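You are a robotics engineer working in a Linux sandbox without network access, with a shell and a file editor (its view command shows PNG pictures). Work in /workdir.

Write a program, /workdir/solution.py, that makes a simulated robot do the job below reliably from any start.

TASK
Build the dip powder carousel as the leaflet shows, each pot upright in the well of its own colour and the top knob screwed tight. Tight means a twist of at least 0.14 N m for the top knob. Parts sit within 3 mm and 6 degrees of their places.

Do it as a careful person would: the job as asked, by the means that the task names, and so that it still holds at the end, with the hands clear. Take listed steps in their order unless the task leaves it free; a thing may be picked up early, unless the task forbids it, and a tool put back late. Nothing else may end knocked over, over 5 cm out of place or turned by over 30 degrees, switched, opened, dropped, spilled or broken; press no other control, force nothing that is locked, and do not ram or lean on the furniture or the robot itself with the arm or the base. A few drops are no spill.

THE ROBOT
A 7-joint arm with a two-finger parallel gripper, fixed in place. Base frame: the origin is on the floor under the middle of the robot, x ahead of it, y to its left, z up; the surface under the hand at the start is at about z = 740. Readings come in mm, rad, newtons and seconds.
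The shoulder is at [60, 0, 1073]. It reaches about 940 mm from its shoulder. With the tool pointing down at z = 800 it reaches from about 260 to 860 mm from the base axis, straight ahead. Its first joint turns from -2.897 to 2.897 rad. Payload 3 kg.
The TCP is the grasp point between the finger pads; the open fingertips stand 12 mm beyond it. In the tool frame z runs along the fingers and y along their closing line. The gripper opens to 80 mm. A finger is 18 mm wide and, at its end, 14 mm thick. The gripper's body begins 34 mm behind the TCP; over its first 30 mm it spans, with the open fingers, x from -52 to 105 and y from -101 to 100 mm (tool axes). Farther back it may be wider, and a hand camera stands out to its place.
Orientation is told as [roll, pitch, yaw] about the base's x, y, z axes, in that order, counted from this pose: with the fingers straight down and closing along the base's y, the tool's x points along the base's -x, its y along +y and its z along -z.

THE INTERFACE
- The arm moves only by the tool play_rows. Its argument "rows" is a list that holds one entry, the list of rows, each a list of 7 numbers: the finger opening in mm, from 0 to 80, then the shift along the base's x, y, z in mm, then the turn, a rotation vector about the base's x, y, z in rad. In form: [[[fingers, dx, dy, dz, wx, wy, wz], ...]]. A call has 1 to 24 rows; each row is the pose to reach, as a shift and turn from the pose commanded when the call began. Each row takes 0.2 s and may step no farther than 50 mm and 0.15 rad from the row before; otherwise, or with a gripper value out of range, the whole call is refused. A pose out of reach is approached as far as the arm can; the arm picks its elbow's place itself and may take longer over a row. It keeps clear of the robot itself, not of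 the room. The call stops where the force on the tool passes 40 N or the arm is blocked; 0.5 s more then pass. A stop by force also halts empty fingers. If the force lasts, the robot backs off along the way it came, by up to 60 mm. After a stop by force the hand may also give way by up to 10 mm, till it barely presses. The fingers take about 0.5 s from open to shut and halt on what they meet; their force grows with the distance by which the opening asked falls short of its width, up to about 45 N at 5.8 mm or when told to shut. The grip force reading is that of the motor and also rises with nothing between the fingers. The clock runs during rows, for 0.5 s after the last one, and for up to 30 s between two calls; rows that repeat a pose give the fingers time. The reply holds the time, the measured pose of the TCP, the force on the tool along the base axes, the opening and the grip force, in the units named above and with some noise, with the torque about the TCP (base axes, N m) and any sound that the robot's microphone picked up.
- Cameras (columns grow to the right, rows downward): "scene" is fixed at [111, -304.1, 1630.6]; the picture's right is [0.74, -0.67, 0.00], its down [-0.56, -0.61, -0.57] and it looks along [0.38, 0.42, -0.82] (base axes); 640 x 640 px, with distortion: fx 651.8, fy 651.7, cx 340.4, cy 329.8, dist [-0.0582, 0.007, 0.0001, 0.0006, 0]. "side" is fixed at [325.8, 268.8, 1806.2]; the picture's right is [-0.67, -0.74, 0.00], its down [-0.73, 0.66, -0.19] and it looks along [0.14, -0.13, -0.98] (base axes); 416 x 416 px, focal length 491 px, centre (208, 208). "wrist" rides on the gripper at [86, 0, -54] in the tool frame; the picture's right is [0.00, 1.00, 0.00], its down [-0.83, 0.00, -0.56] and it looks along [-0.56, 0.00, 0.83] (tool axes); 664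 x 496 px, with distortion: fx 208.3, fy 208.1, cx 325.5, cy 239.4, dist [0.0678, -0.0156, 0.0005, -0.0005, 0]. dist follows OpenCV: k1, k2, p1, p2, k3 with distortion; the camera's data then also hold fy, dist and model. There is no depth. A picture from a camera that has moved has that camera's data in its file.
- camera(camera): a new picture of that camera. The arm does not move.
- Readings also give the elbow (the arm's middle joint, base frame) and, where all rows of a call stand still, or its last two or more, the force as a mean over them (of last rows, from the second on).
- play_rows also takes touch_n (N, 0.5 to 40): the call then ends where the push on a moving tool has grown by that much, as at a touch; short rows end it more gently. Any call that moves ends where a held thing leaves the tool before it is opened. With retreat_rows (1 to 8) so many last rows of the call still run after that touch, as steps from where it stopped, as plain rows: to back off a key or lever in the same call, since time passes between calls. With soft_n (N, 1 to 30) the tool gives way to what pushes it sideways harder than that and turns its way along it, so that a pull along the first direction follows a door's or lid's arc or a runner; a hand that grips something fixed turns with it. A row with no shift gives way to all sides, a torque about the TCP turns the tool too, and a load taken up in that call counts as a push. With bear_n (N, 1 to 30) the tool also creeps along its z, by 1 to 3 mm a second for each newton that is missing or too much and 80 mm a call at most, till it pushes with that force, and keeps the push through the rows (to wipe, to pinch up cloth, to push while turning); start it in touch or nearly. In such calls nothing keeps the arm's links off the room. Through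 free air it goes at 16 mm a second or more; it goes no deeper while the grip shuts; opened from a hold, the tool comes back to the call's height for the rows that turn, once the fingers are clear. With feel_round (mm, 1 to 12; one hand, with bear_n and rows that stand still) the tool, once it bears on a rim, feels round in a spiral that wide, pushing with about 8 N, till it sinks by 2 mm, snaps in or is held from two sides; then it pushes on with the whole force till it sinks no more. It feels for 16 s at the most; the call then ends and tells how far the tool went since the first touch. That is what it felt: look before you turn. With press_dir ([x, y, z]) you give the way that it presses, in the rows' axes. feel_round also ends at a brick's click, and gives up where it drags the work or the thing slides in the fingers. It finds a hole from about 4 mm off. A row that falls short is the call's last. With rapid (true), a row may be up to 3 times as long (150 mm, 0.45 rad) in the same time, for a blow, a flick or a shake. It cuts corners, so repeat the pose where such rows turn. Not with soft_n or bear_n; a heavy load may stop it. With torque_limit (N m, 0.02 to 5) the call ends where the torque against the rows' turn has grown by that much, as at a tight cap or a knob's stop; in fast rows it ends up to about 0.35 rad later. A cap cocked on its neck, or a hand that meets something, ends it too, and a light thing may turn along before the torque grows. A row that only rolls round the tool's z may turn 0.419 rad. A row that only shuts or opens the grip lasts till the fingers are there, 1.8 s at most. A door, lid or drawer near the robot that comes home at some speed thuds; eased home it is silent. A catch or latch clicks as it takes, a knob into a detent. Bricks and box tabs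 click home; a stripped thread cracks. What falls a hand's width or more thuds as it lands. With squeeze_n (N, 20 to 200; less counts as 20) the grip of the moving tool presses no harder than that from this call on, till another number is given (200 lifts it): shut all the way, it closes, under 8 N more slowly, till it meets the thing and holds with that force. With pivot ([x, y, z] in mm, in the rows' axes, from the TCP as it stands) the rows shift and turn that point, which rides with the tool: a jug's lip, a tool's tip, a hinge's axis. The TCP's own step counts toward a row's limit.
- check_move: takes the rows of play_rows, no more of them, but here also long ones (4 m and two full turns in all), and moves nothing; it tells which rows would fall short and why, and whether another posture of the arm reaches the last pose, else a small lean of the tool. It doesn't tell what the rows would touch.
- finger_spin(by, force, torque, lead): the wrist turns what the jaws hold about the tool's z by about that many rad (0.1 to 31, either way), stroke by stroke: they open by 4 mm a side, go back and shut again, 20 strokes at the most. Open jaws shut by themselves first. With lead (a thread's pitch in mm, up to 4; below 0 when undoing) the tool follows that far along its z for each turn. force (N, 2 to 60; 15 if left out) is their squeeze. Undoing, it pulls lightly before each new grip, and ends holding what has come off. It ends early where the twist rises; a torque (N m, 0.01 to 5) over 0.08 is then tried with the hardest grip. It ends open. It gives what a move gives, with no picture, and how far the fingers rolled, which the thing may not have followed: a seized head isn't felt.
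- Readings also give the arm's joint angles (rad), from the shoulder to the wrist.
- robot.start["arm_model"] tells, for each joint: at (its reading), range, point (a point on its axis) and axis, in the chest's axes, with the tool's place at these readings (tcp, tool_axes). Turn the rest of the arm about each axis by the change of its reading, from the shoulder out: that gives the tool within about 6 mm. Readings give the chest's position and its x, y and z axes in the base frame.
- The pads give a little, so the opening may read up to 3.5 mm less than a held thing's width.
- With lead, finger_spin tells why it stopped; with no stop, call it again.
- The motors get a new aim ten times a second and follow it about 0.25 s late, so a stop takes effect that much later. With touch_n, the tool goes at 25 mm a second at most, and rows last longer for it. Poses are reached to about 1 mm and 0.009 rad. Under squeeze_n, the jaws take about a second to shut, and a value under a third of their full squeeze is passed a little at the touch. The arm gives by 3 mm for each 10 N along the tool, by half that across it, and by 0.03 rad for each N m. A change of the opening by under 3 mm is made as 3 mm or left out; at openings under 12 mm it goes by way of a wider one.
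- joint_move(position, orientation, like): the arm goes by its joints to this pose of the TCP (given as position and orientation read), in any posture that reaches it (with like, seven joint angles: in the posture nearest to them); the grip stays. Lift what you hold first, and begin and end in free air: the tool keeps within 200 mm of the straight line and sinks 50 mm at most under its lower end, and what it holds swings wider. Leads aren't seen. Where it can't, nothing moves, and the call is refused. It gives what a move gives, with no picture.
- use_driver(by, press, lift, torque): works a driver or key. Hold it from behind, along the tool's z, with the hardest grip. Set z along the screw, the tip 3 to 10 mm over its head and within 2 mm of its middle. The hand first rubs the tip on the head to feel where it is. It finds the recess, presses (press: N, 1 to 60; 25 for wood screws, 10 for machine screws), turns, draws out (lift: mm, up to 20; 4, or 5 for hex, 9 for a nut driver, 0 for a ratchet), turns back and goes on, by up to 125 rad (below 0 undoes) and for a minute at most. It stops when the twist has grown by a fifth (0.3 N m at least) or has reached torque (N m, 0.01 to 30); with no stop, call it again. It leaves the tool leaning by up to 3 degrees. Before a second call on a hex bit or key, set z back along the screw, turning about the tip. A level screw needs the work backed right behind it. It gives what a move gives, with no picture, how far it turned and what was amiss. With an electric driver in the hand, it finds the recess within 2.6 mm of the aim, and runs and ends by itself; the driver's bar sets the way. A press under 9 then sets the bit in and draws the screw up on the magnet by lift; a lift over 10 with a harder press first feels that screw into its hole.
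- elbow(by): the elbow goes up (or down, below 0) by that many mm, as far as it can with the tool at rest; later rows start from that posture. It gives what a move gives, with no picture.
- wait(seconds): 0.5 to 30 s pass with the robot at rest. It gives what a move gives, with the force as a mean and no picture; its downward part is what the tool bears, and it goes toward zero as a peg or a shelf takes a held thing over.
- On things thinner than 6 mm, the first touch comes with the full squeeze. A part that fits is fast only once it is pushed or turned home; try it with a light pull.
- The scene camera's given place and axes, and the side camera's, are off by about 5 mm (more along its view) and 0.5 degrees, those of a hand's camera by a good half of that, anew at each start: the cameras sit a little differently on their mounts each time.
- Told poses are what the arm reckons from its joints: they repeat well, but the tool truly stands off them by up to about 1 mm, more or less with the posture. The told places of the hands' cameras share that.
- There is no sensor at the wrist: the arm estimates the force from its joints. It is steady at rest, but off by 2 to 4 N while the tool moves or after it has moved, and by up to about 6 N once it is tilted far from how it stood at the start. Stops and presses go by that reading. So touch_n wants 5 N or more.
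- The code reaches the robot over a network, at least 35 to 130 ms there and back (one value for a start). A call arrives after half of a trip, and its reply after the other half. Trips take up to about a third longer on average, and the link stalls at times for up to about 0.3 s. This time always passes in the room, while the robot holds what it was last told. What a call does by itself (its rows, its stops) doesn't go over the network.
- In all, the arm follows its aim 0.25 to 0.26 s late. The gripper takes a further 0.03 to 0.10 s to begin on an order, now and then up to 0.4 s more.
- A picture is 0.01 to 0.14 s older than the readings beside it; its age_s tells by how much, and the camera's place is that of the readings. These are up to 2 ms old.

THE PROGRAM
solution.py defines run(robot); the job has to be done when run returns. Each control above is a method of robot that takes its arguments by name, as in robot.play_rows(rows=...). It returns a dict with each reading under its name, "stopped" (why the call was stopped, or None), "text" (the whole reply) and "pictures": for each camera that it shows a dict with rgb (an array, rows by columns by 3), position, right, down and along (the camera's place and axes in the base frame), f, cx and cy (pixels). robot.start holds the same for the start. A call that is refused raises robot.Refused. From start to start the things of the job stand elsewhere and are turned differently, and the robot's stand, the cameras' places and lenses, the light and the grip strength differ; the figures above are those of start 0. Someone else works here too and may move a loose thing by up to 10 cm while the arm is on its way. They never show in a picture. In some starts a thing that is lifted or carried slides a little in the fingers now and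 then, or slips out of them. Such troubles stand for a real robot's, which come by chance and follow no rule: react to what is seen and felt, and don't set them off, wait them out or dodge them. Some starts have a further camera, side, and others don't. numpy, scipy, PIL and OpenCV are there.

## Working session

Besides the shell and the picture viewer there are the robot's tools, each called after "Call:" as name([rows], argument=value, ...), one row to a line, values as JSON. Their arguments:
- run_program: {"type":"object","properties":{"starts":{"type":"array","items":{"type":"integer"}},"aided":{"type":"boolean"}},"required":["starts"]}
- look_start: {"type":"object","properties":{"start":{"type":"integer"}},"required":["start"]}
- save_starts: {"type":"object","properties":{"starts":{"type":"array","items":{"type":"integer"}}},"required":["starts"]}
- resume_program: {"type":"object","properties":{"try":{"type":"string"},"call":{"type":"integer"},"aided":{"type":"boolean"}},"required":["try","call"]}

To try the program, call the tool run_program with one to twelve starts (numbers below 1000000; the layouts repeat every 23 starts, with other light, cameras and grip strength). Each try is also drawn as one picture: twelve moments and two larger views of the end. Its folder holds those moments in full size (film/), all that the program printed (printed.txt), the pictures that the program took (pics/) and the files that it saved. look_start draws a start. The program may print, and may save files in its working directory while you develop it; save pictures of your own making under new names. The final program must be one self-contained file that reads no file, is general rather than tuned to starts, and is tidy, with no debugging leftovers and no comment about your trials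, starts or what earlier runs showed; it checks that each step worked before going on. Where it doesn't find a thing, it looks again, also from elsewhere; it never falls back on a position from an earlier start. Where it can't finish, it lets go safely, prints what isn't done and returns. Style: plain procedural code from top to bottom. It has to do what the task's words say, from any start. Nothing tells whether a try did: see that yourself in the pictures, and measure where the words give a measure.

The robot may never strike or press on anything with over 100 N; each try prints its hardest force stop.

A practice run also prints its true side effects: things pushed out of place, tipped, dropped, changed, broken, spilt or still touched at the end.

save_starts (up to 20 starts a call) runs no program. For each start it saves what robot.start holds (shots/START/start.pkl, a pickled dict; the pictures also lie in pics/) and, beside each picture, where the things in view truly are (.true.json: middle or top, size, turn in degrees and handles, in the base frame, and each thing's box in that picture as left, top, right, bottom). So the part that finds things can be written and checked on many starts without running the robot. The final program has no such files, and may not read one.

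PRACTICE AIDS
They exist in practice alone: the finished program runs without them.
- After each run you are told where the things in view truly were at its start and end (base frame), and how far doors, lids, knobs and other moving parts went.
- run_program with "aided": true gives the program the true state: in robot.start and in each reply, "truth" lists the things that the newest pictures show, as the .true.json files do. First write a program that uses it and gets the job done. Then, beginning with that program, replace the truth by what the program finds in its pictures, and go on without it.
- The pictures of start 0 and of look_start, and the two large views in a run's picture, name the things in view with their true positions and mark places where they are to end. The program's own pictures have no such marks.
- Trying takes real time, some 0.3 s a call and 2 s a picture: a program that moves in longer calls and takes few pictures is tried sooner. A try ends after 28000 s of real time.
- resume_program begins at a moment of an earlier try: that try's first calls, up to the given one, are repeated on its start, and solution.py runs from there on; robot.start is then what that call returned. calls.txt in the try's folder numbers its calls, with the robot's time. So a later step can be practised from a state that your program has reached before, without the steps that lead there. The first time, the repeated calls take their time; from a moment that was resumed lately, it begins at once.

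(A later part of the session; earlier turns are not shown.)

Call:
run_program(starts=[23,24,25,26,29,31,32,33], aided=true)

```text
start 23: the program ran to its end; ended at 82 s after 66 calls; force stops 0; side effects: none; picture: runs/010_start23/film.png
truly, at the start (base frame, mm): carousel foot middle [535.0, 54.0, 802.0], turned -79.0 degrees; red powder pot middle [464.0, 275.0, 763.0], turned -90.0 degrees; orange powder pot middle [340.0, 211.0, 763.0], turned -90.0 degrees; yellow powder pot middle [526.0, 339.0, 763.0], turned -90.0 degrees; green powder pot middle [326.0, 430.0, 757.0], turned -1.0 degrees; blue powder pot middle [532.0, 171.0, 762.0], turned -1.0 degrees; purple powder pot middle [402.0, 275.0, 763.0], turned -90.0 degrees; white turntable middle [398.0, -166.0, 756.0], turned -85.0 degrees; white powder pot middle [402.0, 211.0, 763.0], turned -90.0 degrees; pink powder pot middle [526.0, 275.0, 763.0], turned -90.0 degrees; beige powder pot middle [340.0, 275.0, 763.0], turned -90.0 degrees; brown powder pot middle [464.0, 211.0, 763.0], turned -90.0 degrees; grey powder pot middle [518.0, 408.0, 757.0], turned -92.0 degrees; black powder pot middle [426.0, 387.0, 760.0], turned 148.0 degrees; teal turntable middle [585.0, -155.0, 756.0], turned -90.0 degrees; spacer sleeve middle [648.0, 229.0, 754.0], turned 51.0 degrees
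truly, at the end (base frame, mm): carousel foot middle [535.0, 54.0, 802.0], turned -79.0 degrees; red powder pot middle [464.0, 275.0, 763.0], turned -90.0 degrees; orange powder pot middle [340.0, 211.0, 763.0], turned -90.0 degrees; yellow powder pot middle [526.0, 339.0, 763.0], turned -90.0 degrees; green powder pot middle [326.0, 430.0, 757.0], turned -1.0 degrees; blue powder pot middle [532.0, 171.0, 762.0], turned -1.0 degrees; purple powder pot middle [402.0, 275.0, 763.0], turned -90.0 degrees; white turntable middle [398.0, -166.0, 756.0], turned -85.0 degrees; white powder pot middle [402.0, 211.0, 763.0], turned -90.0 degrees; pink powder pot middle [526.0, 275.0, 763.0], turned -90.0 degrees; beige powder pot middle [340.0, 275.0, 763.0], turned -90.0 degrees; brown powder pot middle [464.0, 211.0, 763.0], turned -90.0 degrees; grey powder pot middle [518.0, 408.0, 757.0], turned -92.0 degrees; black powder pot middle [426.0, 387.0, 760.0], turned 148.0 degrees; teal turntable middle [585.0, -155.0, 756.0], turned -90.0 degrees; spacer sleeve middle [648.0, 229.0, 754.0], turned 51.0 degrees
: '', 'truth': [{'name': 'carousel foot', 'centre': [535.0, 54.0, 802.0], 'size': [140.0, 140.0, 124.0], 'yaw': -79.0, 'tilt': 0, 'foot_top_z': [740.0, 864.0]}, {'name': 'red powder pot', 'centre': [464.0, 275.0, 763.0], 'size': [40.0, 40.0, 34.0], 'yaw': -90.0, 'tilt': 0, 'foot_top_z': [746.0, 780.0]}, {'name': 'orange powder pot', 'centre': [340.0, 211.0, 763.0], 'size': [40.0, 40.0, 34.0], 'yaw': -90.0, 'tilt': 0, 'foot_top_z': [746.0, 780.0]}, {'name': 'yellow powder pot', 'centre': [526.0, 339.0, 763.0], 'size': [40.0, 40.0, 34.0], 'yaw': -90.0, 'tilt': 0, 'foot_top_z': [746.0, 780.0]}, {'name': 'green powder pot', 'centre': [326.0, 430.0, 757.0], 'size': [40.0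, 40.0, 34.0], 'yaw': -1.0, 'tilt': 0, 'foot_top_z': [740.0, 774.0]}, {'name': 'blue powder pot', 'centre': [532.0, 171.0, 762.0], 'size': [40.0, 40.0, 34.0], 'yaw': -1.0, 'tilt': 18, 'foot_top_z': [739.0, 784.0]}, {'name': 'purple powder pot', 'centre': [402.0, 275.0, 763.0], 'size': [40.0, 40.0, 34.0], 'yaw': -90.0, 'tilt': 0, 'foot_top_z': [746.0, 780.0]}, {'name': 'white turntable', 'centre': [398.0, -166.0, 756.0], 'size': [164.0, 164.0, 32.0], 'yaw': -85.0, 'tilt': 0, 'foot_top_z': [740.0, 772.0]}, {'name': 'white powder pot', 'centre': [402.0, 211.0, 763.0], 'size': [40.0, 40.0, 34.0], 'yaw': -90.0, 'tilt': 0, 'foot_top_z': [746.0, 780.0]}, {'name': 'pink powder pot', 'centre': [526.0, 275.0, 763.0], 'size': [40.0, 40.0, 34.0], 'yaw': -90.0, 'tilt': 0, 'foot_top_z': [746.0, 780.0]}, {'name': 'beige powder pot', 'centre': [340.0, 275.0, 763.0], 'size': [40.0, 40.0, 34.0], 'yaw': -90.0, 'tilt': 0, 'foot_top_z': [746.0, 780.0]}, {'name': 'brown powder pot', 'centre': [464.0, 211.0, 763.0], 'size': [40.0, 40.0, 34.0], 'yaw': -90.0, 'tilt': 0, 'foot_top_z': [746.0, 780.0]}, {'name': 'grey powder pot', 'centre': [518.0, 408.0, 757.0], 'size': [40.0, 40.0, 34.0], 'yaw': -92.0, 'tilt': 0, 'foot_top_z': [740.0, 774.0]}, {'name': 'black powder pot', 'centre': [426.0, 387.0, 760.0], 'size': [40.0, 40.0, 34.0], 'yaw': 148.0, 'tilt': 12, 'foot_top_z': [738.0, 783.0]}, {'name': 'teal turntable', 'centre': [585.0, -155.0, 756.0], 'size': [164.0, 164.0, 32.0], 'yaw': -90.0, 'tilt': 0, 'foot_top_z': [740.0, 772.0]}, {'name': 'spacer sleeve', 'centre': [648.0, 229.0, 754.0], 'size': [22.0, 22.0, 28.0], 'yaw': 51.0, 'tilt': 0, 'foot_top_z': [740.0, 768.0]}], 'pictures': {}}
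would fall short: row 1 (row 1: the arm is stretched; short by 249.0 mm and 0.0 rad; no clear posture reaches the last pose from here)

start 24: the program ran to its end; ended at 81 s after 66 calls; force stops 0; side effects: none; picture: runs/010_start24/film.png
truly, at the start (base frame, mm): carousel foot middle [560.0, 465.0, 802.0], turned -123.0 degrees; red powder pot middle [293.0, 576.0, 763.0], turned 113.0 degrees; orange powder pot middle [268.0, 425.0, 763.0], turned -45.0 degrees; yellow powder pot middle [148.0, 627.0, 757.0], turned -146.0 degrees; green powder pot middle [177.0, 515.0, 763.0], turned -45.0 degrees; blue powder pot middle [434.0, 547.0, 763.0], turned 122.0 degrees; purple powder pot middle [267.0, 514.0, 763.0], turned -45.0 degrees; white turntable middle [531.0, 235.0, 756.0], turned -46.0 degrees; white powder pot middle [347.0, 438.0, 761.0], turned -159.0 degrees; pink powder pot middle [354.0, 602.0, 763.0], turned -45.0 degrees; beige powder pot middle [223.0, 470.0, 763.0], turned -45.0 degrees; brown powder pot middle [339.0, 529.0, 763.0], turned -81.0 degrees; grey powder pot middle [205.0, 700.0, 757.0], turned 33.0 degrees; black powder pot middle [243.0, 615.0, 763.0], turned 51.0 degrees; teal turntable middle [702.0, 322.0, 756.0], turned -45.0 degrees; spacer sleeve middle [333.0, 706.0, 760.0], turned -139.0 degrees
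truly, at the end (base frame, mm): carousel foot middle [560.0, 465.0, 802.0], turned -123.0 degrees; red powder pot middle [293.0, 576.0, 763.0], turned 113.0 degrees; orange powder pot middle [268.0, 425.0, 763.0], turned -45.0 degrees; yellow powder pot middle [148.0, 627.0, 757.0], turned -146.0 degrees; green powder pot middle [177.0, 515.0, 763.0], turned -45.0 degrees; blue powder pot middle [434.0, 547.0, 763.0], turned 122.0 degrees; purple powder pot middle [267.0, 514.0, 763.0], turned -45.0 degrees; white turntable middle [531.0, 235.0, 756.0], turned -46.0 degrees; white powder pot middle [347.0, 438.0, 761.0], turned -159.0 degrees; pink powder pot middle [354.0, 602.0, 763.0], turned -45.0 degrees; beige powder pot middle [223.0, 470.0, 763.0], turned -45.0 degrees; brown powder pot middle [339.0, 529.0, 763.0], turned -81.0 degrees; grey powder pot middle [205.0, 700.0, 757.0], turned 33.0 degrees; black powder pot middle [243.0, 615.0, 763.0], turned 51.0 degrees; teal turntable middle [702.0, 322.0, 756.0], turned -45.0 degrees; spacer sleeve middle [333.0, 706.0, 760.0], turned -139.0 degrees
', 'truth': [{'name': 'carousel foot', 'centre': [560.0, 465.0, 802.0], 'size': [140.0, 140.0, 124.0], 'yaw': -123.0, 'tilt': 0, 'foot_top_z': [740.0, 864.0]}, {'name': 'red powder pot', 'centre': [293.0, 576.0, 763.0], 'size': [40.0, 40.0, 34.0], 'yaw': 113.0, 'tilt': 0, 'foot_top_z': [746.0, 780.0]}, {'name': 'orange powder pot', 'centre': [268.0, 425.0, 763.0], 'size': [40.0, 40.0, 34.0], 'yaw': -45.0, 'tilt': 0, 'foot_top_z': [746.0, 780.0]}, {'name': 'yellow powder pot', 'centre': [148.0, 627.0, 757.0], 'size': [40.0, 40.0, 34.0], 'yaw': -146.0, 'tilt': 0, 'foot_top_z': [740.0, 774.0]}, {'name': 'green powder pot', 'centre': [177.0, 515.0, 763.0], 'size': [40.0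, 40.0, 34.0], 'yaw': -45.0, 'tilt': 0, 'foot_top_z': [746.0, 780.0]}, {'name': 'blue powder pot', 'centre': [434.0, 547.0, 763.0], 'size': [40.0, 40.0, 34.0], 'yaw': 122.0, 'tilt': 0, 'foot_top_z': [746.0, 780.0]}, {'name': 'purple powder pot', 'centre': [267.0, 514.0, 763.0], 'size': [40.0, 40.0, 34.0], 'yaw': -45.0, 'tilt': 0, 'foot_top_z': [746.0, 780.0]}, {'name': 'white turntable', 'centre': [531.0, 235.0, 756.0], 'size': [164.0, 164.0, 32.0], 'yaw': -46.0, 'tilt': 0, 'foot_top_z': [740.0, 772.0]}, {'name': 'white powder pot', 'centre': [347.0, 438.0, 761.0], 'size': [40.0, 40.0, 34.0], 'yaw': -159.0, 'tilt': 13, 'foot_top_z': [738.0, 783.0]}, {'name': 'pink powder pot', 'centre': [354.0, 602.0, 763.0], 'size': [40.0, 40.0, 34.0], 'yaw': -45.0, 'tilt': 0, 'foot_top_z': [746.0, 780.0]}, {'name': 'beige powder pot', 'centre': [223.0, 470.0, 763.0], 'size': [40.0, 40.0, 34.0], 'yaw': -45.0, 'tilt': 0, 'foot_top_z': [746.0, 780.0]}, {'name': 'brown powder pot', 'centre': [339.0, 529.0, 763.0], 'size': [40.0, 40.0, 34.0], 'yaw': -81.0, 'tilt': 0, 'foot_top_z': [746.0, 780.0]}, {'name': 'grey powder pot', 'centre': [205.0, 700.0, 757.0], 'size': [40.0, 40.0, 34.0], 'yaw': 33.0, 'tilt': 0, 'foot_top_z': [740.0, 774.0]}, {'name': 'black powder pot', 'centre': [243.0, 615.0, 763.0], 'size': [40.0, 40.0, 34.0], 'yaw': 51.0, 'tilt': 0, 'foot_top_z': [746.0, 780.0]}, {'name': 'teal turntable', 'centre': [702.0, 322.0, 756.0], 'size': [164.0, 164.0, 32.0], 'yaw': -45.0, 'tilt': 0, 'foot_top_z': [740.0, 772.0]}, {'name': 'spacer sleeve', 'centre': [333.0, 706.0, 760.0], 'size': [22.0, 22.0, 28.0], 'yaw': -139.0, 'tilt': 0, 'foot_top_z': [746.0, 774.0]}], 'pictures': {}}
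would fall short: row 1 (row 1: the arm is stretched; short by 399.0 mm and 0.0 rad; no clear posture reaches the last pose from here)

start 25: the program ran to its end; ended at 80 s after 66 calls; force stops 0; side effects: none; picture: runs/010_start25/film.png
truly, at the start (base frame, mm): carousel foot middle [490.0, 515.0, 802.0], turned 19.0 degrees; red powder pot middle [275.0, 593.0, 763.0], turned -45.0 degrees; orange powder pot middle [233.0, 460.0, 763.0], turned -45.0 degrees; yellow powder pot middle [59.0, 619.0, 757.0], turned -7.0 degrees; green powder pot middle [179.0, 598.0, 763.0], turned 124.0 degrees; blue powder pot middle [364.0, 592.0, 763.0], turned -45.0 degrees; purple powder pot middle [231.0, 549.0, 763.0], turned -45.0 degrees; white turntable middle [547.0, 219.0, 756.0], turned -42.0 degrees; white powder pot middle [276.0, 504.0, 763.0], turned -45.0 degrees; pink powder pot middle [319.0, 637.0, 763.0], turned -45.0 degrees; beige powder pot middle [187.0, 506.0, 763.0], turned -45.0 degrees; brown powder pot middle [320.0, 548.0, 763.0], turned -45.0 degrees; grey powder pot middle [241.0, 716.0, 761.0], turned 58.0 degrees; black powder pot middle [230.0, 639.0, 763.0], turned -45.0 degrees; teal turntable middle [670.0, 365.0, 756.0], turned -49.0 degrees; spacer sleeve middle [461.0, 696.0, 754.0], turned 146.0 degrees
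truly, at the end (base frame, mm): carousel foot middle [490.0, 515.0, 802.0], turned 19.0 degrees; red powder pot middle [275.0, 593.0, 763.0], turned -45.0 degrees; orange powder pot middle [233.0, 460.0, 763.0], turned -45.0 degrees; yellow powder pot middle [59.0, 619.0, 757.0], turned -7.0 degrees; green powder pot middle [179.0, 598.0, 763.0], turned 124.0 degrees; blue powder pot middle [364.0, 592.0, 763.0], turned -45.0 degrees; purple powder pot middle [231.0, 549.0, 763.0], turned -45.0 degrees; white turntable middle [547.0, 219.0, 756.0], turned -42.0 degrees; white powder pot middle [276.0, 504.0, 763.0], turned -45.0 degrees; pink powder pot middle [319.0, 637.0, 763.0], turned -45.0 degrees; beige powder pot middle [187.0, 506.0, 763.0], turned -45.0 degrees; brown powder pot middle [320.0, 548.0, 763.0], turned -45.0 degrees; grey powder pot middle [241.0, 716.0, 761.0], turned 58.0 degrees; black powder pot middle [230.0, 639.0, 763.0], turned -45.0 degrees; teal turntable middle [670.0, 365.0, 756.0], turned -49.0 degrees; spacer sleeve middle [461.0, 696.0, 754.0], turned 146.0 degrees
ch': '', 'truth': [{'name': 'carousel foot', 'centre': [490.0, 515.0, 802.0], 'size': [140.0, 140.0, 124.0], 'yaw': 19.0, 'tilt': 0, 'foot_top_z': [740.0, 864.0]}, {'name': 'red powder pot', 'centre': [275.0, 593.0, 763.0], 'size': [40.0, 40.0, 34.0], 'yaw': -45.0, 'tilt': 0, 'foot_top_z': [746.0, 780.0]}, {'name': 'orange powder pot', 'centre': [233.0, 460.0, 763.0], 'size': [40.0, 40.0, 34.0], 'yaw': -45.0, 'tilt': 0, 'foot_top_z': [746.0, 780.0]}, {'name': 'yellow powder pot', 'centre': [59.0, 619.0, 757.0], 'size': [40.0, 40.0, 34.0], 'yaw': -7.0, 'tilt': 0, 'foot_top_z': [740.0, 774.0]}, {'name': 'green powder pot', 'centre': [179.0, 598.0, 763.0], 'size': [40.0,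 40.0, 34.0], 'yaw': 124.0, 'tilt': 0, 'foot_top_z': [746.0, 780.0]}, {'name': 'blue powder pot', 'centre': [364.0, 592.0, 763.0], 'size': [40.0, 40.0, 34.0], 'yaw': -45.0, 'tilt': 0, 'foot_top_z': [746.0, 780.0]}, {'name': 'purple powder pot', 'centre': [231.0, 549.0, 763.0], 'size': [40.0, 40.0, 34.0], 'yaw': -45.0, 'tilt': 0, 'foot_top_z': [746.0, 780.0]}, {'name': 'white turntable', 'centre': [547.0, 219.0, 756.0], 'size': [164.0, 164.0, 32.0], 'yaw': -42.0, 'tilt': 0, 'foot_top_z': [740.0, 772.0]}, {'name': 'white powder pot', 'centre': [276.0, 504.0, 763.0], 'size': [40.0, 40.0, 34.0], 'yaw': -45.0, 'tilt': 0, 'foot_top_z': [746.0, 780.0]}, {'name': 'pink powder pot', 'centre': [319.0, 637.0, 763.0], 'size': [40.0, 40.0, 34.0], 'yaw': -45.0, 'tilt': 0, 'foot_top_z': [746.0, 780.0]}, {'name': 'beige powder pot', 'centre': [187.0, 506.0, 763.0], 'size': [40.0, 40.0, 34.0], 'yaw': -45.0, 'tilt': 0, 'foot_top_z': [746.0, 780.0]}, {'name': 'brown powder pot', 'centre': [320.0, 548.0, 763.0], 'size': [40.0, 40.0, 34.0], 'yaw': -45.0, 'tilt': 0, 'foot_top_z': [746.0, 780.0]}, {'name': 'grey powder pot', 'centre': [241.0, 716.0, 761.0], 'size': [40.0, 40.0, 34.0], 'yaw': 58.0, 'tilt': 12, 'foot_top_z': [739.0, 782.0]}, {'name': 'black powder pot', 'centre': [230.0, 639.0, 763.0], 'size': [40.0, 40.0, 34.0], 'yaw': -45.0, 'tilt': 0, 'foot_top_z': [746.0, 780.0]}, {'name': 'teal turntable', 'centre': [670.0, 365.0, 756.0], 'size': [164.0, 164.0, 32.0], 'yaw': -49.0, 'tilt': 0, 'foot_top_z': [740.0, 772.0]}, {'name': 'spacer sleeve', 'centre': [461.0, 696.0, 754.0], 'size': [22.0, 22.0, 28.0], 'yaw': 146.0, 'tilt': 0, 'foot_top_z': [740.0, 768.0]}], 'pictures': {}}
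would fall short: row 1 (row 1: the arm is stretched; short by 410.0 mm and 0.0 rad; no clear posture reaches the last pose from here)

start 26: the program ran to its end; ended at 82 s after 66 calls; force stops 0; side effects: none; picture: runs/010_start26/film.png
truly, at the start (base frame, mm): carousel foot middle [531.0, 397.0, 802.0], turned 141.0 degrees; red powder pot middle [310.0, 487.0, 763.0], turned -45.0 degrees; orange powder pot middle [268.0, 354.0, 763.0], turned -45.0 degrees; yellow powder pot middle [320.0, 629.0, 763.0], turned -118.0 degrees; green powder pot middle [179.0, 469.0, 763.0], turned -15.0 degrees; blue powder pot middle [400.0, 486.0, 763.0], turned -45.0 degrees; purple powder pot middle [267.0, 443.0, 763.0], turned -45.0 degrees; white turntable middle [552.0, 147.0, 756.0], turned -43.0 degrees; white powder pot middle [352.0, 381.0, 762.0], turned -162.0 degrees; pink powder pot middle [346.0, 543.0, 763.0], turned 53.0 degrees; beige powder pot middle [223.0, 400.0, 763.0], turned -45.0 degrees; brown powder pot middle [441.0, 521.0, 763.0], turned -134.0 degrees; grey powder pot middle [104.0, 518.0, 757.0], turned -162.0 degrees; black powder pot middle [265.0, 532.0, 763.0], turned -45.0 degrees; teal turntable middle [723.0, 247.0, 756.0], turned -41.0 degrees; spacer sleeve middle [420.0, 696.0, 754.0], turned 7.0 degrees
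truly, at the end (base frame, mm): carousel foot middle [531.0, 397.0, 802.0], turned 141.0 degrees; red powder pot middle [310.0, 487.0, 763.0], turned -45.0 degrees; orange powder pot middle [268.0, 354.0, 763.0], turned -45.0 degrees; yellow powder pot middle [320.0, 629.0, 763.0], turned -118.0 degrees; green powder pot middle [179.0, 469.0, 763.0], turned -15.0 degrees; blue powder pot middle [400.0, 486.0, 763.0], turned -45.0 degrees; purple powder pot middle [267.0, 443.0, 763.0], turned -45.0 degrees; white turntable middle [552.0, 147.0, 756.0], turned -43.0 degrees; white powder pot middle [352.0, 381.0, 762.0], turned -162.0 degrees; pink powder pot middle [346.0, 543.0, 763.0], turned 53.0 degrees; beige powder pot middle [223.0, 400.0, 763.0], turned -45.0 degrees; brown powder pot middle [441.0, 521.0, 763.0], turned -134.0 degrees; grey powder pot middle [104.0, 518.0, 757.0], turned -162.0 degrees; black powder pot middle [265.0, 532.0, 763.0], turned -45.0 degrees; teal turntable middle [723.0, 247.0, 756.0], turned -41.0 degrees; spacer sleeve middle [420.0, 696.0, 754.0], turned 7.0 degrees
'', 'truth': [{'name': 'carousel foot', 'centre': [531.0, 397.0, 802.0], 'size': [140.0, 140.0, 124.0], 'yaw': 141.0, 'tilt': 0, 'foot_top_z': [740.0, 864.0]}, {'name': 'red powder pot', 'centre': [310.0, 487.0, 763.0], 'size': [40.0, 40.0, 34.0], 'yaw': -45.0, 'tilt': 0, 'foot_top_z': [746.0, 780.0]}, {'name': 'orange powder pot', 'centre': [268.0, 354.0, 763.0], 'size': [40.0, 40.0, 34.0], 'yaw': -45.0, 'tilt': 0, 'foot_top_z': [746.0, 780.0]}, {'name': 'yellow powder pot', 'centre': [320.0, 629.0, 763.0], 'size': [40.0, 40.0, 34.0], 'yaw': -118.0, 'tilt': 0, 'foot_top_z': [746.0, 780.0]}, {'name': 'green powder pot', 'centre': [179.0, 469.0, 763.0], 'size': [40.0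, 40.0, 34.0], 'yaw': -15.0, 'tilt': 0, 'foot_top_z': [746.0, 780.0]}, {'name': 'blue powder pot', 'centre': [400.0, 486.0, 763.0], 'size': [40.0, 40.0, 34.0], 'yaw': -45.0, 'tilt': 0, 'foot_top_z': [746.0, 780.0]}, {'name': 'purple powder pot', 'centre': [267.0, 443.0, 763.0], 'size': [40.0, 40.0, 34.0], 'yaw': -45.0, 'tilt': 0, 'foot_top_z': [746.0, 780.0]}, {'name': 'white turntable', 'centre': [552.0, 147.0, 756.0], 'size': [164.0, 164.0, 32.0], 'yaw': -43.0, 'tilt': 0, 'foot_top_z': [740.0, 772.0]}, {'name': 'white powder pot', 'centre': [352.0, 381.0, 762.0], 'size': [40.0, 40.0, 34.0], 'yaw': -162.0, 'tilt': 17, 'foot_top_z': [737.0, 786.0]}, {'name': 'pink powder pot', 'centre': [346.0, 543.0, 763.0], 'size': [40.0, 40.0, 34.0], 'yaw': 53.0, 'tilt': 0, 'foot_top_z': [746.0, 780.0]}, {'name': 'beige powder pot', 'centre': [223.0, 400.0, 763.0], 'size': [40.0, 40.0, 34.0], 'yaw': -45.0, 'tilt': 0, 'foot_top_z': [746.0, 780.0]}, {'name': 'brown powder pot', 'centre': [441.0, 521.0, 763.0], 'size': [40.0, 40.0, 34.0], 'yaw': -134.0, 'tilt': 0, 'foot_top_z': [746.0, 780.0]}, {'name': 'grey powder pot', 'centre': [104.0, 518.0, 757.0], 'size': [40.0, 40.0, 34.0], 'yaw': -162.0, 'tilt': 0, 'foot_top_z': [740.0, 774.0]}, {'name': 'black powder pot', 'centre': [265.0, 532.0, 763.0], 'size': [40.0, 40.0, 34.0], 'yaw': -45.0, 'tilt': 0, 'foot_top_z': [746.0, 780.0]}, {'name': 'teal turntable', 'centre': [723.0, 247.0, 756.0], 'size': [164.0, 164.0, 32.0], 'yaw': -41.0, 'tilt': 0, 'foot_top_z': [740.0, 772.0]}, {'name': 'spacer sleeve', 'centre': [420.0, 696.0, 754.0], 'size': [22.0, 22.0, 28.0], 'yaw': 7.0, 'tilt': 0, 'foot_top_z': [740.0, 768.0]}], 'pictures': {}}
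would fall short: row 1 (row 1: the arm is stretched; short by 399.0 mm and 0.0 rad; no clear posture reaches the last pose from here)

start 29: the program ran to its end; ended at 74 s after 66 calls; force stops 0; side effects: none; picture: runs/010_start29/film.png
truly, at the start (base frame, mm): carousel foot middle [380.0, 522.0, 802.0], turned -60.0 degrees; red powder pot middle [204.0, 664.0, 763.0], turned -45.0 degrees; orange powder pot middle [193.0, 494.0, 760.0], turned -21.0 degrees; yellow powder pot middle [16.0, 713.0, 757.0], turned -120.0 degrees; green powder pot middle [176.0, 839.0, 757.0], turned -149.0 degrees; blue powder pot middle [293.0, 663.0, 763.0], turned -45.0 degrees; purple powder pot middle [161.0, 620.0, 763.0], turned -45.0 degrees; white turntable middle [439.0, 319.0, 756.0], turned -45.0 degrees; white powder pot middle [206.0, 575.0, 763.0], turned -45.0 degrees; pink powder pot middle [248.0, 708.0, 763.0], turned -45.0 degrees; beige powder pot middle [117.0, 576.0, 763.0], turned -45.0 degrees; brown powder pot middle [250.0, 619.0, 763.0], turned -45.0 degrees; grey powder pot middle [115.0, 665.0, 763.0], turned -45.0 degrees; black powder pot middle [145.0, 755.0, 761.0], turned 4.0 degrees; teal turntable middle [596.0, 428.0, 756.0], turned -51.0 degrees; spacer sleeve middle [226.0, 756.0, 760.0], turned -135.0 degrees
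truly, at the end (base frame, mm): carousel foot middle [380.0, 522.0, 802.0], turned -60.0 degrees; red powder pot middle [204.0, 664.0, 763.0], turned -45.0 degrees; orange powder pot middle [193.0, 494.0, 760.0], turned -21.0 degrees; yellow powder pot middle [16.0, 713.0, 757.0], turned -120.0 degrees; green powder pot middle [176.0, 839.0, 757.0], turned -149.0 degrees; blue powder pot middle [293.0, 663.0, 763.0], turned -45.0 degrees; purple powder pot middle [161.0, 620.0, 763.0], turned -45.0 degrees; white turntable middle [439.0, 319.0, 756.0], turned -45.0 degrees; white powder pot middle [206.0, 575.0, 763.0], turned -45.0 degrees; pink powder pot middle [248.0, 708.0, 763.0], turned -45.0 degrees; beige powder pot middle [117.0, 576.0, 763.0], turned -45.0 degrees; brown powder pot middle [250.0, 619.0, 763.0], turned -45.0 degrees; grey powder pot middle [107.0, 637.0, 763.0], turned -45.0 degrees; black powder pot middle [145.0, 755.0, 761.0], turned 4.0 degrees; teal turntable middle [596.0, 428.0, 756.0], turned -51.0 degrees; spacer sleeve middle [226.0, 756.0, 760.0], turned -135.0 degrees
'', 'truth': [{'name': 'carousel foot', 'centre': [380.0, 522.0, 802.0], 'size': [140.0, 140.0, 124.0], 'yaw': -60.0, 'tilt': 0, 'foot_top_z': [740.0, 864.0]}, {'name': 'red powder pot', 'centre': [204.0, 664.0, 763.0], 'size': [40.0, 40.0, 34.0], 'yaw': -45.0, 'tilt': 0, 'foot_top_z': [746.0, 780.0]}, {'name': 'orange powder pot', 'centre': [193.0, 494.0, 760.0], 'size': [40.0, 40.0, 34.0], 'yaw': -21.0, 'tilt': 12, 'foot_top_z': [738.0, 782.0]}, {'name': 'yellow powder pot', 'centre': [16.0, 713.0, 757.0], 'size': [40.0, 40.0, 34.0], 'yaw': -120.0, 'tilt': 0, 'foot_top_z': [740.0, 774.0]}, {'name': 'green powder pot', 'centre': [176.0, 839.0, 757.0], 'size': [40.0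, 40.0, 34.0], 'yaw': -149.0, 'tilt': 0, 'foot_top_z': [740.0, 774.0]}, {'name': 'blue powder pot', 'centre': [293.0, 663.0, 763.0], 'size': [40.0, 40.0, 34.0], 'yaw': -45.0, 'tilt': 0, 'foot_top_z': [746.0, 780.0]}, {'name': 'purple powder pot', 'centre': [161.0, 620.0, 763.0], 'size': [40.0, 40.0, 34.0], 'yaw': -45.0, 'tilt': 0, 'foot_top_z': [746.0, 780.0]}, {'name': 'white turntable', 'centre': [439.0, 319.0, 756.0], 'size': [164.0, 164.0, 32.0], 'yaw': -45.0, 'tilt': 0, 'foot_top_z': [740.0, 772.0]}, {'name': 'white powder pot', 'centre': [206.0, 575.0, 763.0], 'size': [40.0, 40.0, 34.0], 'yaw': -45.0, 'tilt': 0, 'foot_top_z': [746.0, 780.0]}, {'name': 'pink powder pot', 'centre': [248.0, 708.0, 763.0], 'size': [40.0, 40.0, 34.0], 'yaw': -45.0, 'tilt': 0, 'foot_top_z': [746.0, 780.0]}, {'name': 'beige powder pot', 'centre': [117.0, 576.0, 763.0], 'size': [40.0, 40.0, 34.0], 'yaw': -45.0, 'tilt': 0, 'foot_top_z': [746.0, 780.0]}, {'name': 'brown powder pot', 'centre': [250.0, 619.0, 763.0], 'size': [40.0, 40.0, 34.0], 'yaw': -45.0, 'tilt': 0, 'foot_top_z': [746.0, 780.0]}, {'name': 'grey powder pot', 'centre': [107.0, 637.0, 763.0], 'size': [40.0, 40.0, 34.0], 'yaw': -45.0, 'tilt': 0, 'foot_top_z': [746.0, 780.0]}, {'name': 'black powder pot', 'centre': [145.0, 755.0, 761.0], 'size': [40.0, 40.0, 34.0], 'yaw': 4.0, 'tilt': 16, 'foot_top_z': [737.0, 785.0]}, {'name': 'teal turntable', 'centre': [596.0, 428.0, 756.0], 'size': [164.0, 164.0, 32.0], 'yaw': -51.0, 'tilt': 0, 'foot_top_z': [740.0, 772.0]}, {'name': 'spacer sleeve', 'centre': [226.0, 756.0, 760.0], 'size': [22.0, 22.0, 28.0], 'yaw': -135.0, 'tilt': 0, 'foot_top_z': [746.0, 774.0]}], 'pictures': {}}
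would fall short: row 1 (row 1: the arm is stretched; short by 338.0 mm and 0.0 rad; no clear posture reaches the last pose from here)

start 31: the program ran to its end; ended at 77 s after 66 calls; force stops 0; side effects: none; picture: runs/010_start31/film.png
truly, at the start (base frame, mm): carousel foot middle [416.0, 488.0, 802.0], turned -57.0 degrees; red powder pot middle [248.0, 617.0, 763.0], turned -48.0 degrees; orange powder pot middle [199.0, 486.0, 763.0], turned -48.0 degrees; yellow powder pot middle [218.0, 808.0, 757.0], turned 153.0 degrees; green powder pot middle [145.0, 630.0, 763.0], turned -94.0 degrees; blue powder pot middle [337.0, 610.0, 763.0], turned -48.0 degrees; purple powder pot middle [202.0, 575.0, 763.0], turned -48.0 degrees; white turntable middle [502.0, 254.0, 756.0], turned -45.0 degrees; white powder pot middle [245.0, 528.0, 763.0], turned -48.0 degrees; pink powder pot middle [294.0, 658.0, 763.0], turned -48.0 degrees; beige powder pot middle [140.0, 532.0, 763.0], turned 96.0 degrees; brown powder pot middle [291.0, 569.0, 763.0], turned -48.0 degrees; grey powder pot middle [72.0, 704.0, 757.0], turned 7.0 degrees; black powder pot middle [164.0, 747.0, 757.0], turned 40.0 degrees; teal turntable middle [621.0, 397.0, 756.0], turned -48.0 degrees; spacer sleeve middle [303.0, 763.0, 760.0], turned -167.0 degrees
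truly, at the end (base frame, mm): carousel foot middle [416.0, 488.0, 802.0], turned -57.0 degrees; red powder pot middle [248.0, 617.0, 763.0], turned -48.0 degrees; orange powder pot middle [199.0, 486.0, 763.0], turned -48.0 degrees; yellow powder pot middle [218.0, 808.0, 757.0], turned 153.0 degrees; green powder pot middle [145.0, 630.0, 763.0], turned -94.0 degrees; blue powder pot middle [337.0, 610.0, 763.0], turned -48.0 degrees; purple powder pot middle [202.0, 575.0, 763.0], turned -48.0 degrees; white turntable middle [502.0, 254.0, 756.0], turned -45.0 degrees; white powder pot middle [245.0, 528.0, 763.0], turned -48.0 degrees; pink powder pot middle [294.0, 658.0, 763.0], turned -48.0 degrees; beige powder pot middle [140.0, 532.0, 763.0], turned 96.0 degrees; brown powder pot middle [291.0, 569.0, 763.0], turned -48.0 degrees; grey powder pot middle [72.0, 704.0, 757.0], turned 7.0 degrees; black powder pot middle [164.0, 747.0, 757.0], turned 40.0 degrees; teal turntable middle [621.0, 397.0, 756.0], turned -48.0 degrees; spacer sleeve middle [303.0, 763.0, 760.0], turned -167.0 degrees
ach': '', 'truth': [{'name': 'carousel foot', 'centre': [416.0, 488.0, 802.0], 'size': [140.0, 140.0, 124.0], 'yaw': -57.0, 'tilt': 0, 'foot_top_z': [740.0, 864.0]}, {'name': 'red powder pot', 'centre': [248.0, 617.0, 763.0], 'size': [40.0, 40.0, 34.0], 'yaw': -48.0, 'tilt': 0, 'foot_top_z': [746.0, 780.0]}, {'name': 'orange powder pot', 'centre': [199.0, 486.0, 763.0], 'size': [40.0, 40.0, 34.0], 'yaw': -48.0, 'tilt': 0, 'foot_top_z': [746.0, 780.0]}, {'name': 'yellow powder pot', 'centre': [218.0, 808.0, 757.0], 'size': [40.0, 40.0, 34.0], 'yaw': 153.0, 'tilt': 0, 'foot_top_z': [740.0, 774.0]}, {'name': 'green powder pot', 'centre': [145.0, 630.0, 763.0], 'size': [40.0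, 40.0, 34.0], 'yaw': -94.0, 'tilt': 0, 'foot_top_z': [746.0, 780.0]}, {'name': 'blue powder pot', 'centre': [337.0, 610.0, 763.0], 'size': [40.0, 40.0, 34.0], 'yaw': -48.0, 'tilt': 0, 'foot_top_z': [746.0, 780.0]}, {'name': 'purple powder pot', 'centre': [202.0, 575.0, 763.0], 'size': [40.0, 40.0, 34.0], 'yaw': -48.0, 'tilt': 0, 'foot_top_z': [746.0, 780.0]}, {'name': 'white turntable', 'centre': [502.0, 254.0, 756.0], 'size': [164.0, 164.0, 32.0], 'yaw': -45.0, 'tilt': 0, 'foot_top_z': [740.0, 772.0]}, {'name': 'white powder pot', 'centre': [245.0, 528.0, 763.0], 'size': [40.0, 40.0, 34.0], 'yaw': -48.0, 'tilt': 0, 'foot_top_z': [746.0, 780.0]}, {'name': 'pink powder pot', 'centre': [294.0, 658.0, 763.0], 'size': [40.0, 40.0, 34.0], 'yaw': -48.0, 'tilt': 0, 'foot_top_z': [746.0, 780.0]}, {'name': 'beige powder pot', 'centre': [140.0, 532.0, 763.0], 'size': [40.0, 40.0, 34.0], 'yaw': 96.0, 'tilt': 0, 'foot_top_z': [746.0, 780.0]}, {'name': 'brown powder pot', 'centre': [291.0, 569.0, 763.0], 'size': [40.0, 40.0, 34.0], 'yaw': -48.0, 'tilt': 0, 'foot_top_z': [746.0, 780.0]}, {'name': 'grey powder pot', 'centre': [72.0, 704.0, 757.0], 'size': [40.0, 40.0, 34.0], 'yaw': 7.0, 'tilt': 0, 'foot_top_z': [740.0, 774.0]}, {'name': 'black powder pot', 'centre': [164.0, 747.0, 757.0], 'size': [40.0, 40.0, 34.0], 'yaw': 40.0, 'tilt': 0, 'foot_top_z': [740.0, 774.0]}, {'name': 'teal turntable', 'centre': [621.0, 397.0, 756.0], 'size': [164.0, 164.0, 32.0], 'yaw': -48.0, 'tilt': 0, 'foot_top_z': [740.0, 772.0]}, {'name': 'spacer sleeve', 'centre': [303.0, 763.0, 760.0], 'size': [22.0, 22.0, 28.0], 'yaw': -167.0, 'tilt': 0, 'foot_top_z': [746.0, 774.0]}], 'pictures': {}}
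would fall short: row 1 (row 1: the arm is stretched; short by 377.0 mm and 0.0 rad; no clear posture reaches the last pose from here)

start 32: the program ran to its end; ended at 82 s after 66 calls; force stops 0; side effects: none; picture: runs/010_start32/film.png
truly, at the start (base frame, mm): carousel foot middle [460.0, 517.0, 802.0], turned -142.0 degrees; red powder pot middle [240.0, 629.0, 763.0], turned -45.0 degrees; orange powder pot middle [227.0, 463.0, 761.0], turned 41.0 degrees; yellow powder pot middle [165.0, 641.0, 763.0], turned 137.0 degrees; green powder pot middle [202.0, 838.0, 757.0], turned 79.0 degrees; blue powder pot middle [329.0, 627.0, 763.0], turned -45.0 degrees; purple powder pot middle [196.0, 585.0, 763.0], turned -45.0 degrees; white turntable middle [507.0, 251.0, 756.0], turned -59.0 degrees; white powder pot middle [241.0, 540.0, 763.0], turned -45.0 degrees; pink powder pot middle [284.0, 672.0, 763.0], turned -45.0 degrees; beige powder pot middle [161.0, 536.0, 763.0], turned 153.0 degrees; brown powder pot middle [285.0, 583.0, 763.0], turned -45.0 degrees; grey powder pot middle [64.0, 687.0, 757.0], turned 157.0 degrees; black powder pot middle [131.0, 726.0, 757.0], turned -70.0 degrees; teal turntable middle [629.0, 410.0, 756.0], turned -45.0 degrees; spacer sleeve middle [248.0, 738.0, 760.0], turned 37.0 degrees
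truly, at the end (base frame, mm): carousel foot middle [460.0, 517.0, 802.0], turned -142.0 degrees; red powder pot middle [240.0, 629.0, 763.0], turned -45.0 degrees; orange powder pot middle [227.0, 463.0, 761.0], turned 41.0 degrees; yellow powder pot middle [165.0, 641.0, 763.0], turned 137.0 degrees; green powder pot middle [202.0, 838.0, 757.0], turned 79.0 degrees; blue powder pot middle [329.0, 627.0, 763.0], turned -45.0 degrees; purple powder pot middle [196.0, 585.0, 763.0], turned -45.0 degrees; white turntable middle [507.0, 251.0, 756.0], turned -59.0 degrees; white powder pot middle [241.0, 540.0, 763.0], turned -45.0 degrees; pink powder pot middle [284.0, 672.0, 763.0], turned -45.0 degrees; beige powder pot middle [161.0, 536.0, 763.0], turned 153.0 degrees; brown powder pot middle [285.0, 583.0, 763.0], turned -45.0 degrees; grey powder pot middle [64.0, 687.0, 757.0], turned 157.0 degrees; black powder pot middle [131.0, 726.0, 757.0], turned -70.0 degrees; teal turntable middle [629.0, 410.0, 756.0], turned -45.0 degrees; spacer sleeve middle [248.0, 738.0, 760.0], turned 37.0 degrees
h': '', 'truth': [{'name': 'carousel foot', 'centre': [460.0, 517.0, 802.0], 'size': [140.0, 140.0, 124.0], 'yaw': -142.0, 'tilt': 0, 'foot_top_z': [740.0, 864.0]}, {'name': 'red powder pot', 'centre': [240.0, 629.0, 763.0], 'size': [40.0, 40.0, 34.0], 'yaw': -45.0, 'tilt': 0, 'foot_top_z': [746.0, 780.0]}, {'name': 'orange powder pot', 'centre': [227.0, 463.0, 761.0], 'size': [40.0, 40.0, 34.0], 'yaw': 41.0, 'tilt': 14, 'foot_top_z': [739.0, 783.0]}, {'name': 'yellow powder pot', 'centre': [165.0, 641.0, 763.0], 'size': [40.0, 40.0, 34.0], 'yaw': 137.0, 'tilt': 0, 'foot_top_z': [746.0, 780.0]}, {'name': 'green powder pot', 'centre': [202.0, 838.0, 757.0], 'size': [40.0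, 40.0, 34.0], 'yaw': 79.0, 'tilt': 0, 'foot_top_z': [740.0, 774.0]}, {'name': 'blue powder pot', 'centre': [329.0, 627.0, 763.0], 'size': [40.0, 40.0, 34.0], 'yaw': -45.0, 'tilt': 0, 'foot_top_z': [746.0, 780.0]}, {'name': 'purple powder pot', 'centre': [196.0, 585.0, 763.0], 'size': [40.0, 40.0, 34.0], 'yaw': -45.0, 'tilt': 0, 'foot_top_z': [746.0, 780.0]}, {'name': 'white turntable', 'centre': [507.0, 251.0, 756.0], 'size': [164.0, 164.0, 32.0], 'yaw': -59.0, 'tilt': 0, 'foot_top_z': [740.0, 772.0]}, {'name': 'white powder pot', 'centre': [241.0, 540.0, 763.0], 'size': [40.0, 40.0, 34.0], 'yaw': -45.0, 'tilt': 0, 'foot_top_z': [746.0, 780.0]}, {'name': 'pink powder pot', 'centre': [284.0, 672.0, 763.0], 'size': [40.0, 40.0, 34.0], 'yaw': -45.0, 'tilt': 0, 'foot_top_z': [746.0, 780.0]}, {'name': 'beige powder pot', 'centre': [161.0, 536.0, 763.0], 'size': [40.0, 40.0, 34.0], 'yaw': 153.0, 'tilt': 0, 'foot_top_z': [746.0, 780.0]}, {'name': 'brown powder pot', 'centre': [285.0, 583.0, 763.0], 'size': [40.0, 40.0, 34.0], 'yaw': -45.0, 'tilt': 0, 'foot_top_z': [746.0, 780.0]}, {'name': 'grey powder pot', 'centre': [64.0, 687.0, 757.0], 'size': [40.0, 40.0, 34.0], 'yaw': 157.0, 'tilt': 0, 'foot_top_z': [740.0, 774.0]}, {'name': 'black powder pot', 'centre': [131.0, 726.0, 757.0], 'size': [40.0, 40.0, 34.0], 'yaw': -70.0, 'tilt': 0, 'foot_top_z': [740.0, 774.0]}, {'name': 'teal turntable', 'centre': [629.0, 410.0, 756.0], 'size': [164.0, 164.0, 32.0], 'yaw': -45.0, 'tilt': 0, 'foot_top_z': [740.0, 772.0]}, {'name': 'spacer sleeve', 'centre': [248.0, 738.0, 760.0], 'size': [22.0, 22.0, 28.0], 'yaw': 37.0, 'tilt': 0, 'foot_top_z': [746.0, 774.0]}], 'pictures': {}}
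would fall short: row 1 (row 1: the arm is stretched; short by 381.0 mm and 0.0 rad; no clear posture reaches the last pose from here)

start 33: the program ran to its end; ended at 79 s after 66 calls; force stops 0; side effects: none; picture: runs/010_start33/film.png
truly, at the start (base frame, mm): carousel foot middle [555.0, 59.0, 802.0], turned -117.0 degrees; red powder pot middle [514.0, 275.0, 763.0], turned -90.0 degrees; orange powder pot middle [390.0, 211.0, 763.0], turned -90.0 degrees; yellow powder pot middle [622.0, 420.0, 757.0], turned -156.0 degrees; green powder pot middle [409.0, 371.0, 763.0], turned 64.0 degrees; blue powder pot middle [576.0, 211.0, 763.0], turned -90.0 degrees; purple powder pot middle [452.0, 275.0, 763.0], turned -90.0 degrees; white turntable middle [440.0, -135.0, 756.0], turned -90.0 degrees; white powder pot middle [452.0, 211.0, 763.0], turned -90.0 degrees; pink powder pot middle [576.0, 275.0, 763.0], turned -90.0 degrees; beige powder pot middle [390.0, 275.0, 763.0], turned -90.0 degrees; brown powder pot middle [514.0, 211.0, 763.0], turned -90.0 degrees; grey powder pot middle [404.0, 448.0, 757.0], turned -2.0 degrees; black powder pot middle [514.0, 339.0, 763.0], turned -90.0 degrees; teal turntable middle [635.0, -139.0, 756.0], turned -87.0 degrees; spacer sleeve middle [700.0, 261.0, 754.0], turned 170.0 degrees
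truly, at the end (base frame, mm): carousel foot middle [555.0, 59.0, 802.0], turned -117.0 degrees; red powder pot middle [514.0, 275.0, 763.0], turned -90.0 degrees; orange powder pot middle [390.0, 211.0, 763.0], turned -90.0 degrees; yellow powder pot middle [622.0, 420.0, 757.0], turned -156.0 degrees; green powder pot middle [409.0, 371.0, 763.0], turned 64.0 degrees; blue powder pot middle [576.0, 211.0, 763.0], turned -90.0 degrees; purple powder pot middle [452.0, 275.0, 763.0], turned -90.0 degrees; white turntable middle [440.0, -135.0, 756.0], turned -90.0 degrees; white powder pot middle [452.0, 211.0, 763.0], turned -90.0 degrees; pink powder pot middle [576.0, 275.0, 763.0], turned -90.0 degrees; beige powder pot middle [390.0, 275.0, 763.0], turned -90.0 degrees; brown powder pot middle [514.0, 211.0, 763.0], turned -90.0 degrees; grey powder pot middle [404.0, 448.0, 757.0], turned -2.0 degrees; black powder pot middle [514.0, 339.0, 763.0], turned -90.0 degrees; teal turntable middle [635.0, -139.0, 756.0], turned -87.0 degrees; spacer sleeve middle [700.0, 261.0, 754.0], turned 170.0 degrees
 '', 'truth': [{'name': 'carousel foot', 'centre': [555.0, 59.0, 802.0], 'size': [140.0, 140.0, 124.0], 'yaw': -117.0, 'tilt': 0, 'foot_top_z': [740.0, 864.0]}, {'name': 'red powder pot', 'centre': [514.0, 275.0, 763.0], 'size': [40.0, 40.0, 34.0], 'yaw': -90.0, 'tilt': 0, 'foot_top_z': [746.0, 780.0]}, {'name': 'orange powder pot', 'centre': [390.0, 211.0, 763.0], 'size': [40.0, 40.0, 34.0], 'yaw': -90.0, 'tilt': 0, 'foot_top_z': [746.0, 780.0]}, {'name': 'yellow powder pot', 'centre': [622.0, 420.0, 757.0], 'size': [40.0, 40.0, 34.0], 'yaw': -156.0, 'tilt': 0, 'foot_top_z': [740.0, 774.0]}, {'name': 'green powder pot', 'centre': [409.0, 371.0, 763.0], 'size': [40.0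, 40.0, 34.0], 'yaw': 64.0, 'tilt': 0, 'foot_top_z': [746.0, 780.0]}, {'name': 'blue powder pot', 'centre': [576.0, 211.0, 763.0], 'size': [40.0, 40.0, 34.0], 'yaw': -90.0, 'tilt': 0, 'foot_top_z': [746.0, 780.0]}, {'name': 'purple powder pot', 'centre': [452.0, 275.0, 763.0], 'size': [40.0, 40.0, 34.0], 'yaw': -90.0, 'tilt': 0, 'foot_top_z': [746.0, 780.0]}, {'name': 'white turntable', 'centre': [440.0, -135.0, 756.0], 'size': [164.0, 164.0, 32.0], 'yaw': -90.0, 'tilt': 0, 'foot_top_z': [740.0, 772.0]}, {'name': 'white powder pot', 'centre': [452.0, 211.0, 763.0], 'size': [40.0, 40.0, 34.0], 'yaw': -90.0, 'tilt': 0, 'foot_top_z': [746.0, 780.0]}, {'name': 'pink powder pot', 'centre': [576.0, 275.0, 763.0], 'size': [40.0, 40.0, 34.0], 'yaw': -90.0, 'tilt': 0, 'foot_top_z': [746.0, 780.0]}, {'name': 'beige powder pot', 'centre': [390.0, 275.0, 763.0], 'size': [40.0, 40.0, 34.0], 'yaw': -90.0, 'tilt': 0, 'foot_top_z': [746.0, 780.0]}, {'name': 'brown powder pot', 'centre': [514.0, 211.0, 763.0], 'size': [40.0, 40.0, 34.0], 'yaw': -90.0, 'tilt': 0, 'foot_top_z': [746.0, 780.0]}, {'name': 'grey powder pot', 'centre': [404.0, 448.0, 757.0], 'size': [40.0, 40.0, 34.0], 'yaw': -2.0, 'tilt': 0, 'foot_top_z': [740.0, 774.0]}, {'name': 'black powder pot', 'centre': [514.0, 339.0, 763.0], 'size': [40.0, 40.0, 34.0], 'yaw': -90.0, 'tilt': 0, 'foot_top_z': [746.0, 780.0]}, {'name': 'teal turntable', 'centre': [635.0, -139.0, 756.0], 'size': [164.0, 164.0, 32.0], 'yaw': -87.0, 'tilt': 0, 'foot_top_z': [740.0, 772.0]}, {'name': 'spacer sleeve', 'centre': [700.0, 261.0, 754.0], 'size': [22.0, 22.0, 28.0], 'yaw': 170.0, 'tilt': 0, 'foot_top_z': [740.0, 768.0]}], 'pictures': {}}
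would fall short: row 1 (row 1: the arm is stretched; short by 284.0 mm and 0.0 rad; no clear posture reaches the last pose from here)
```

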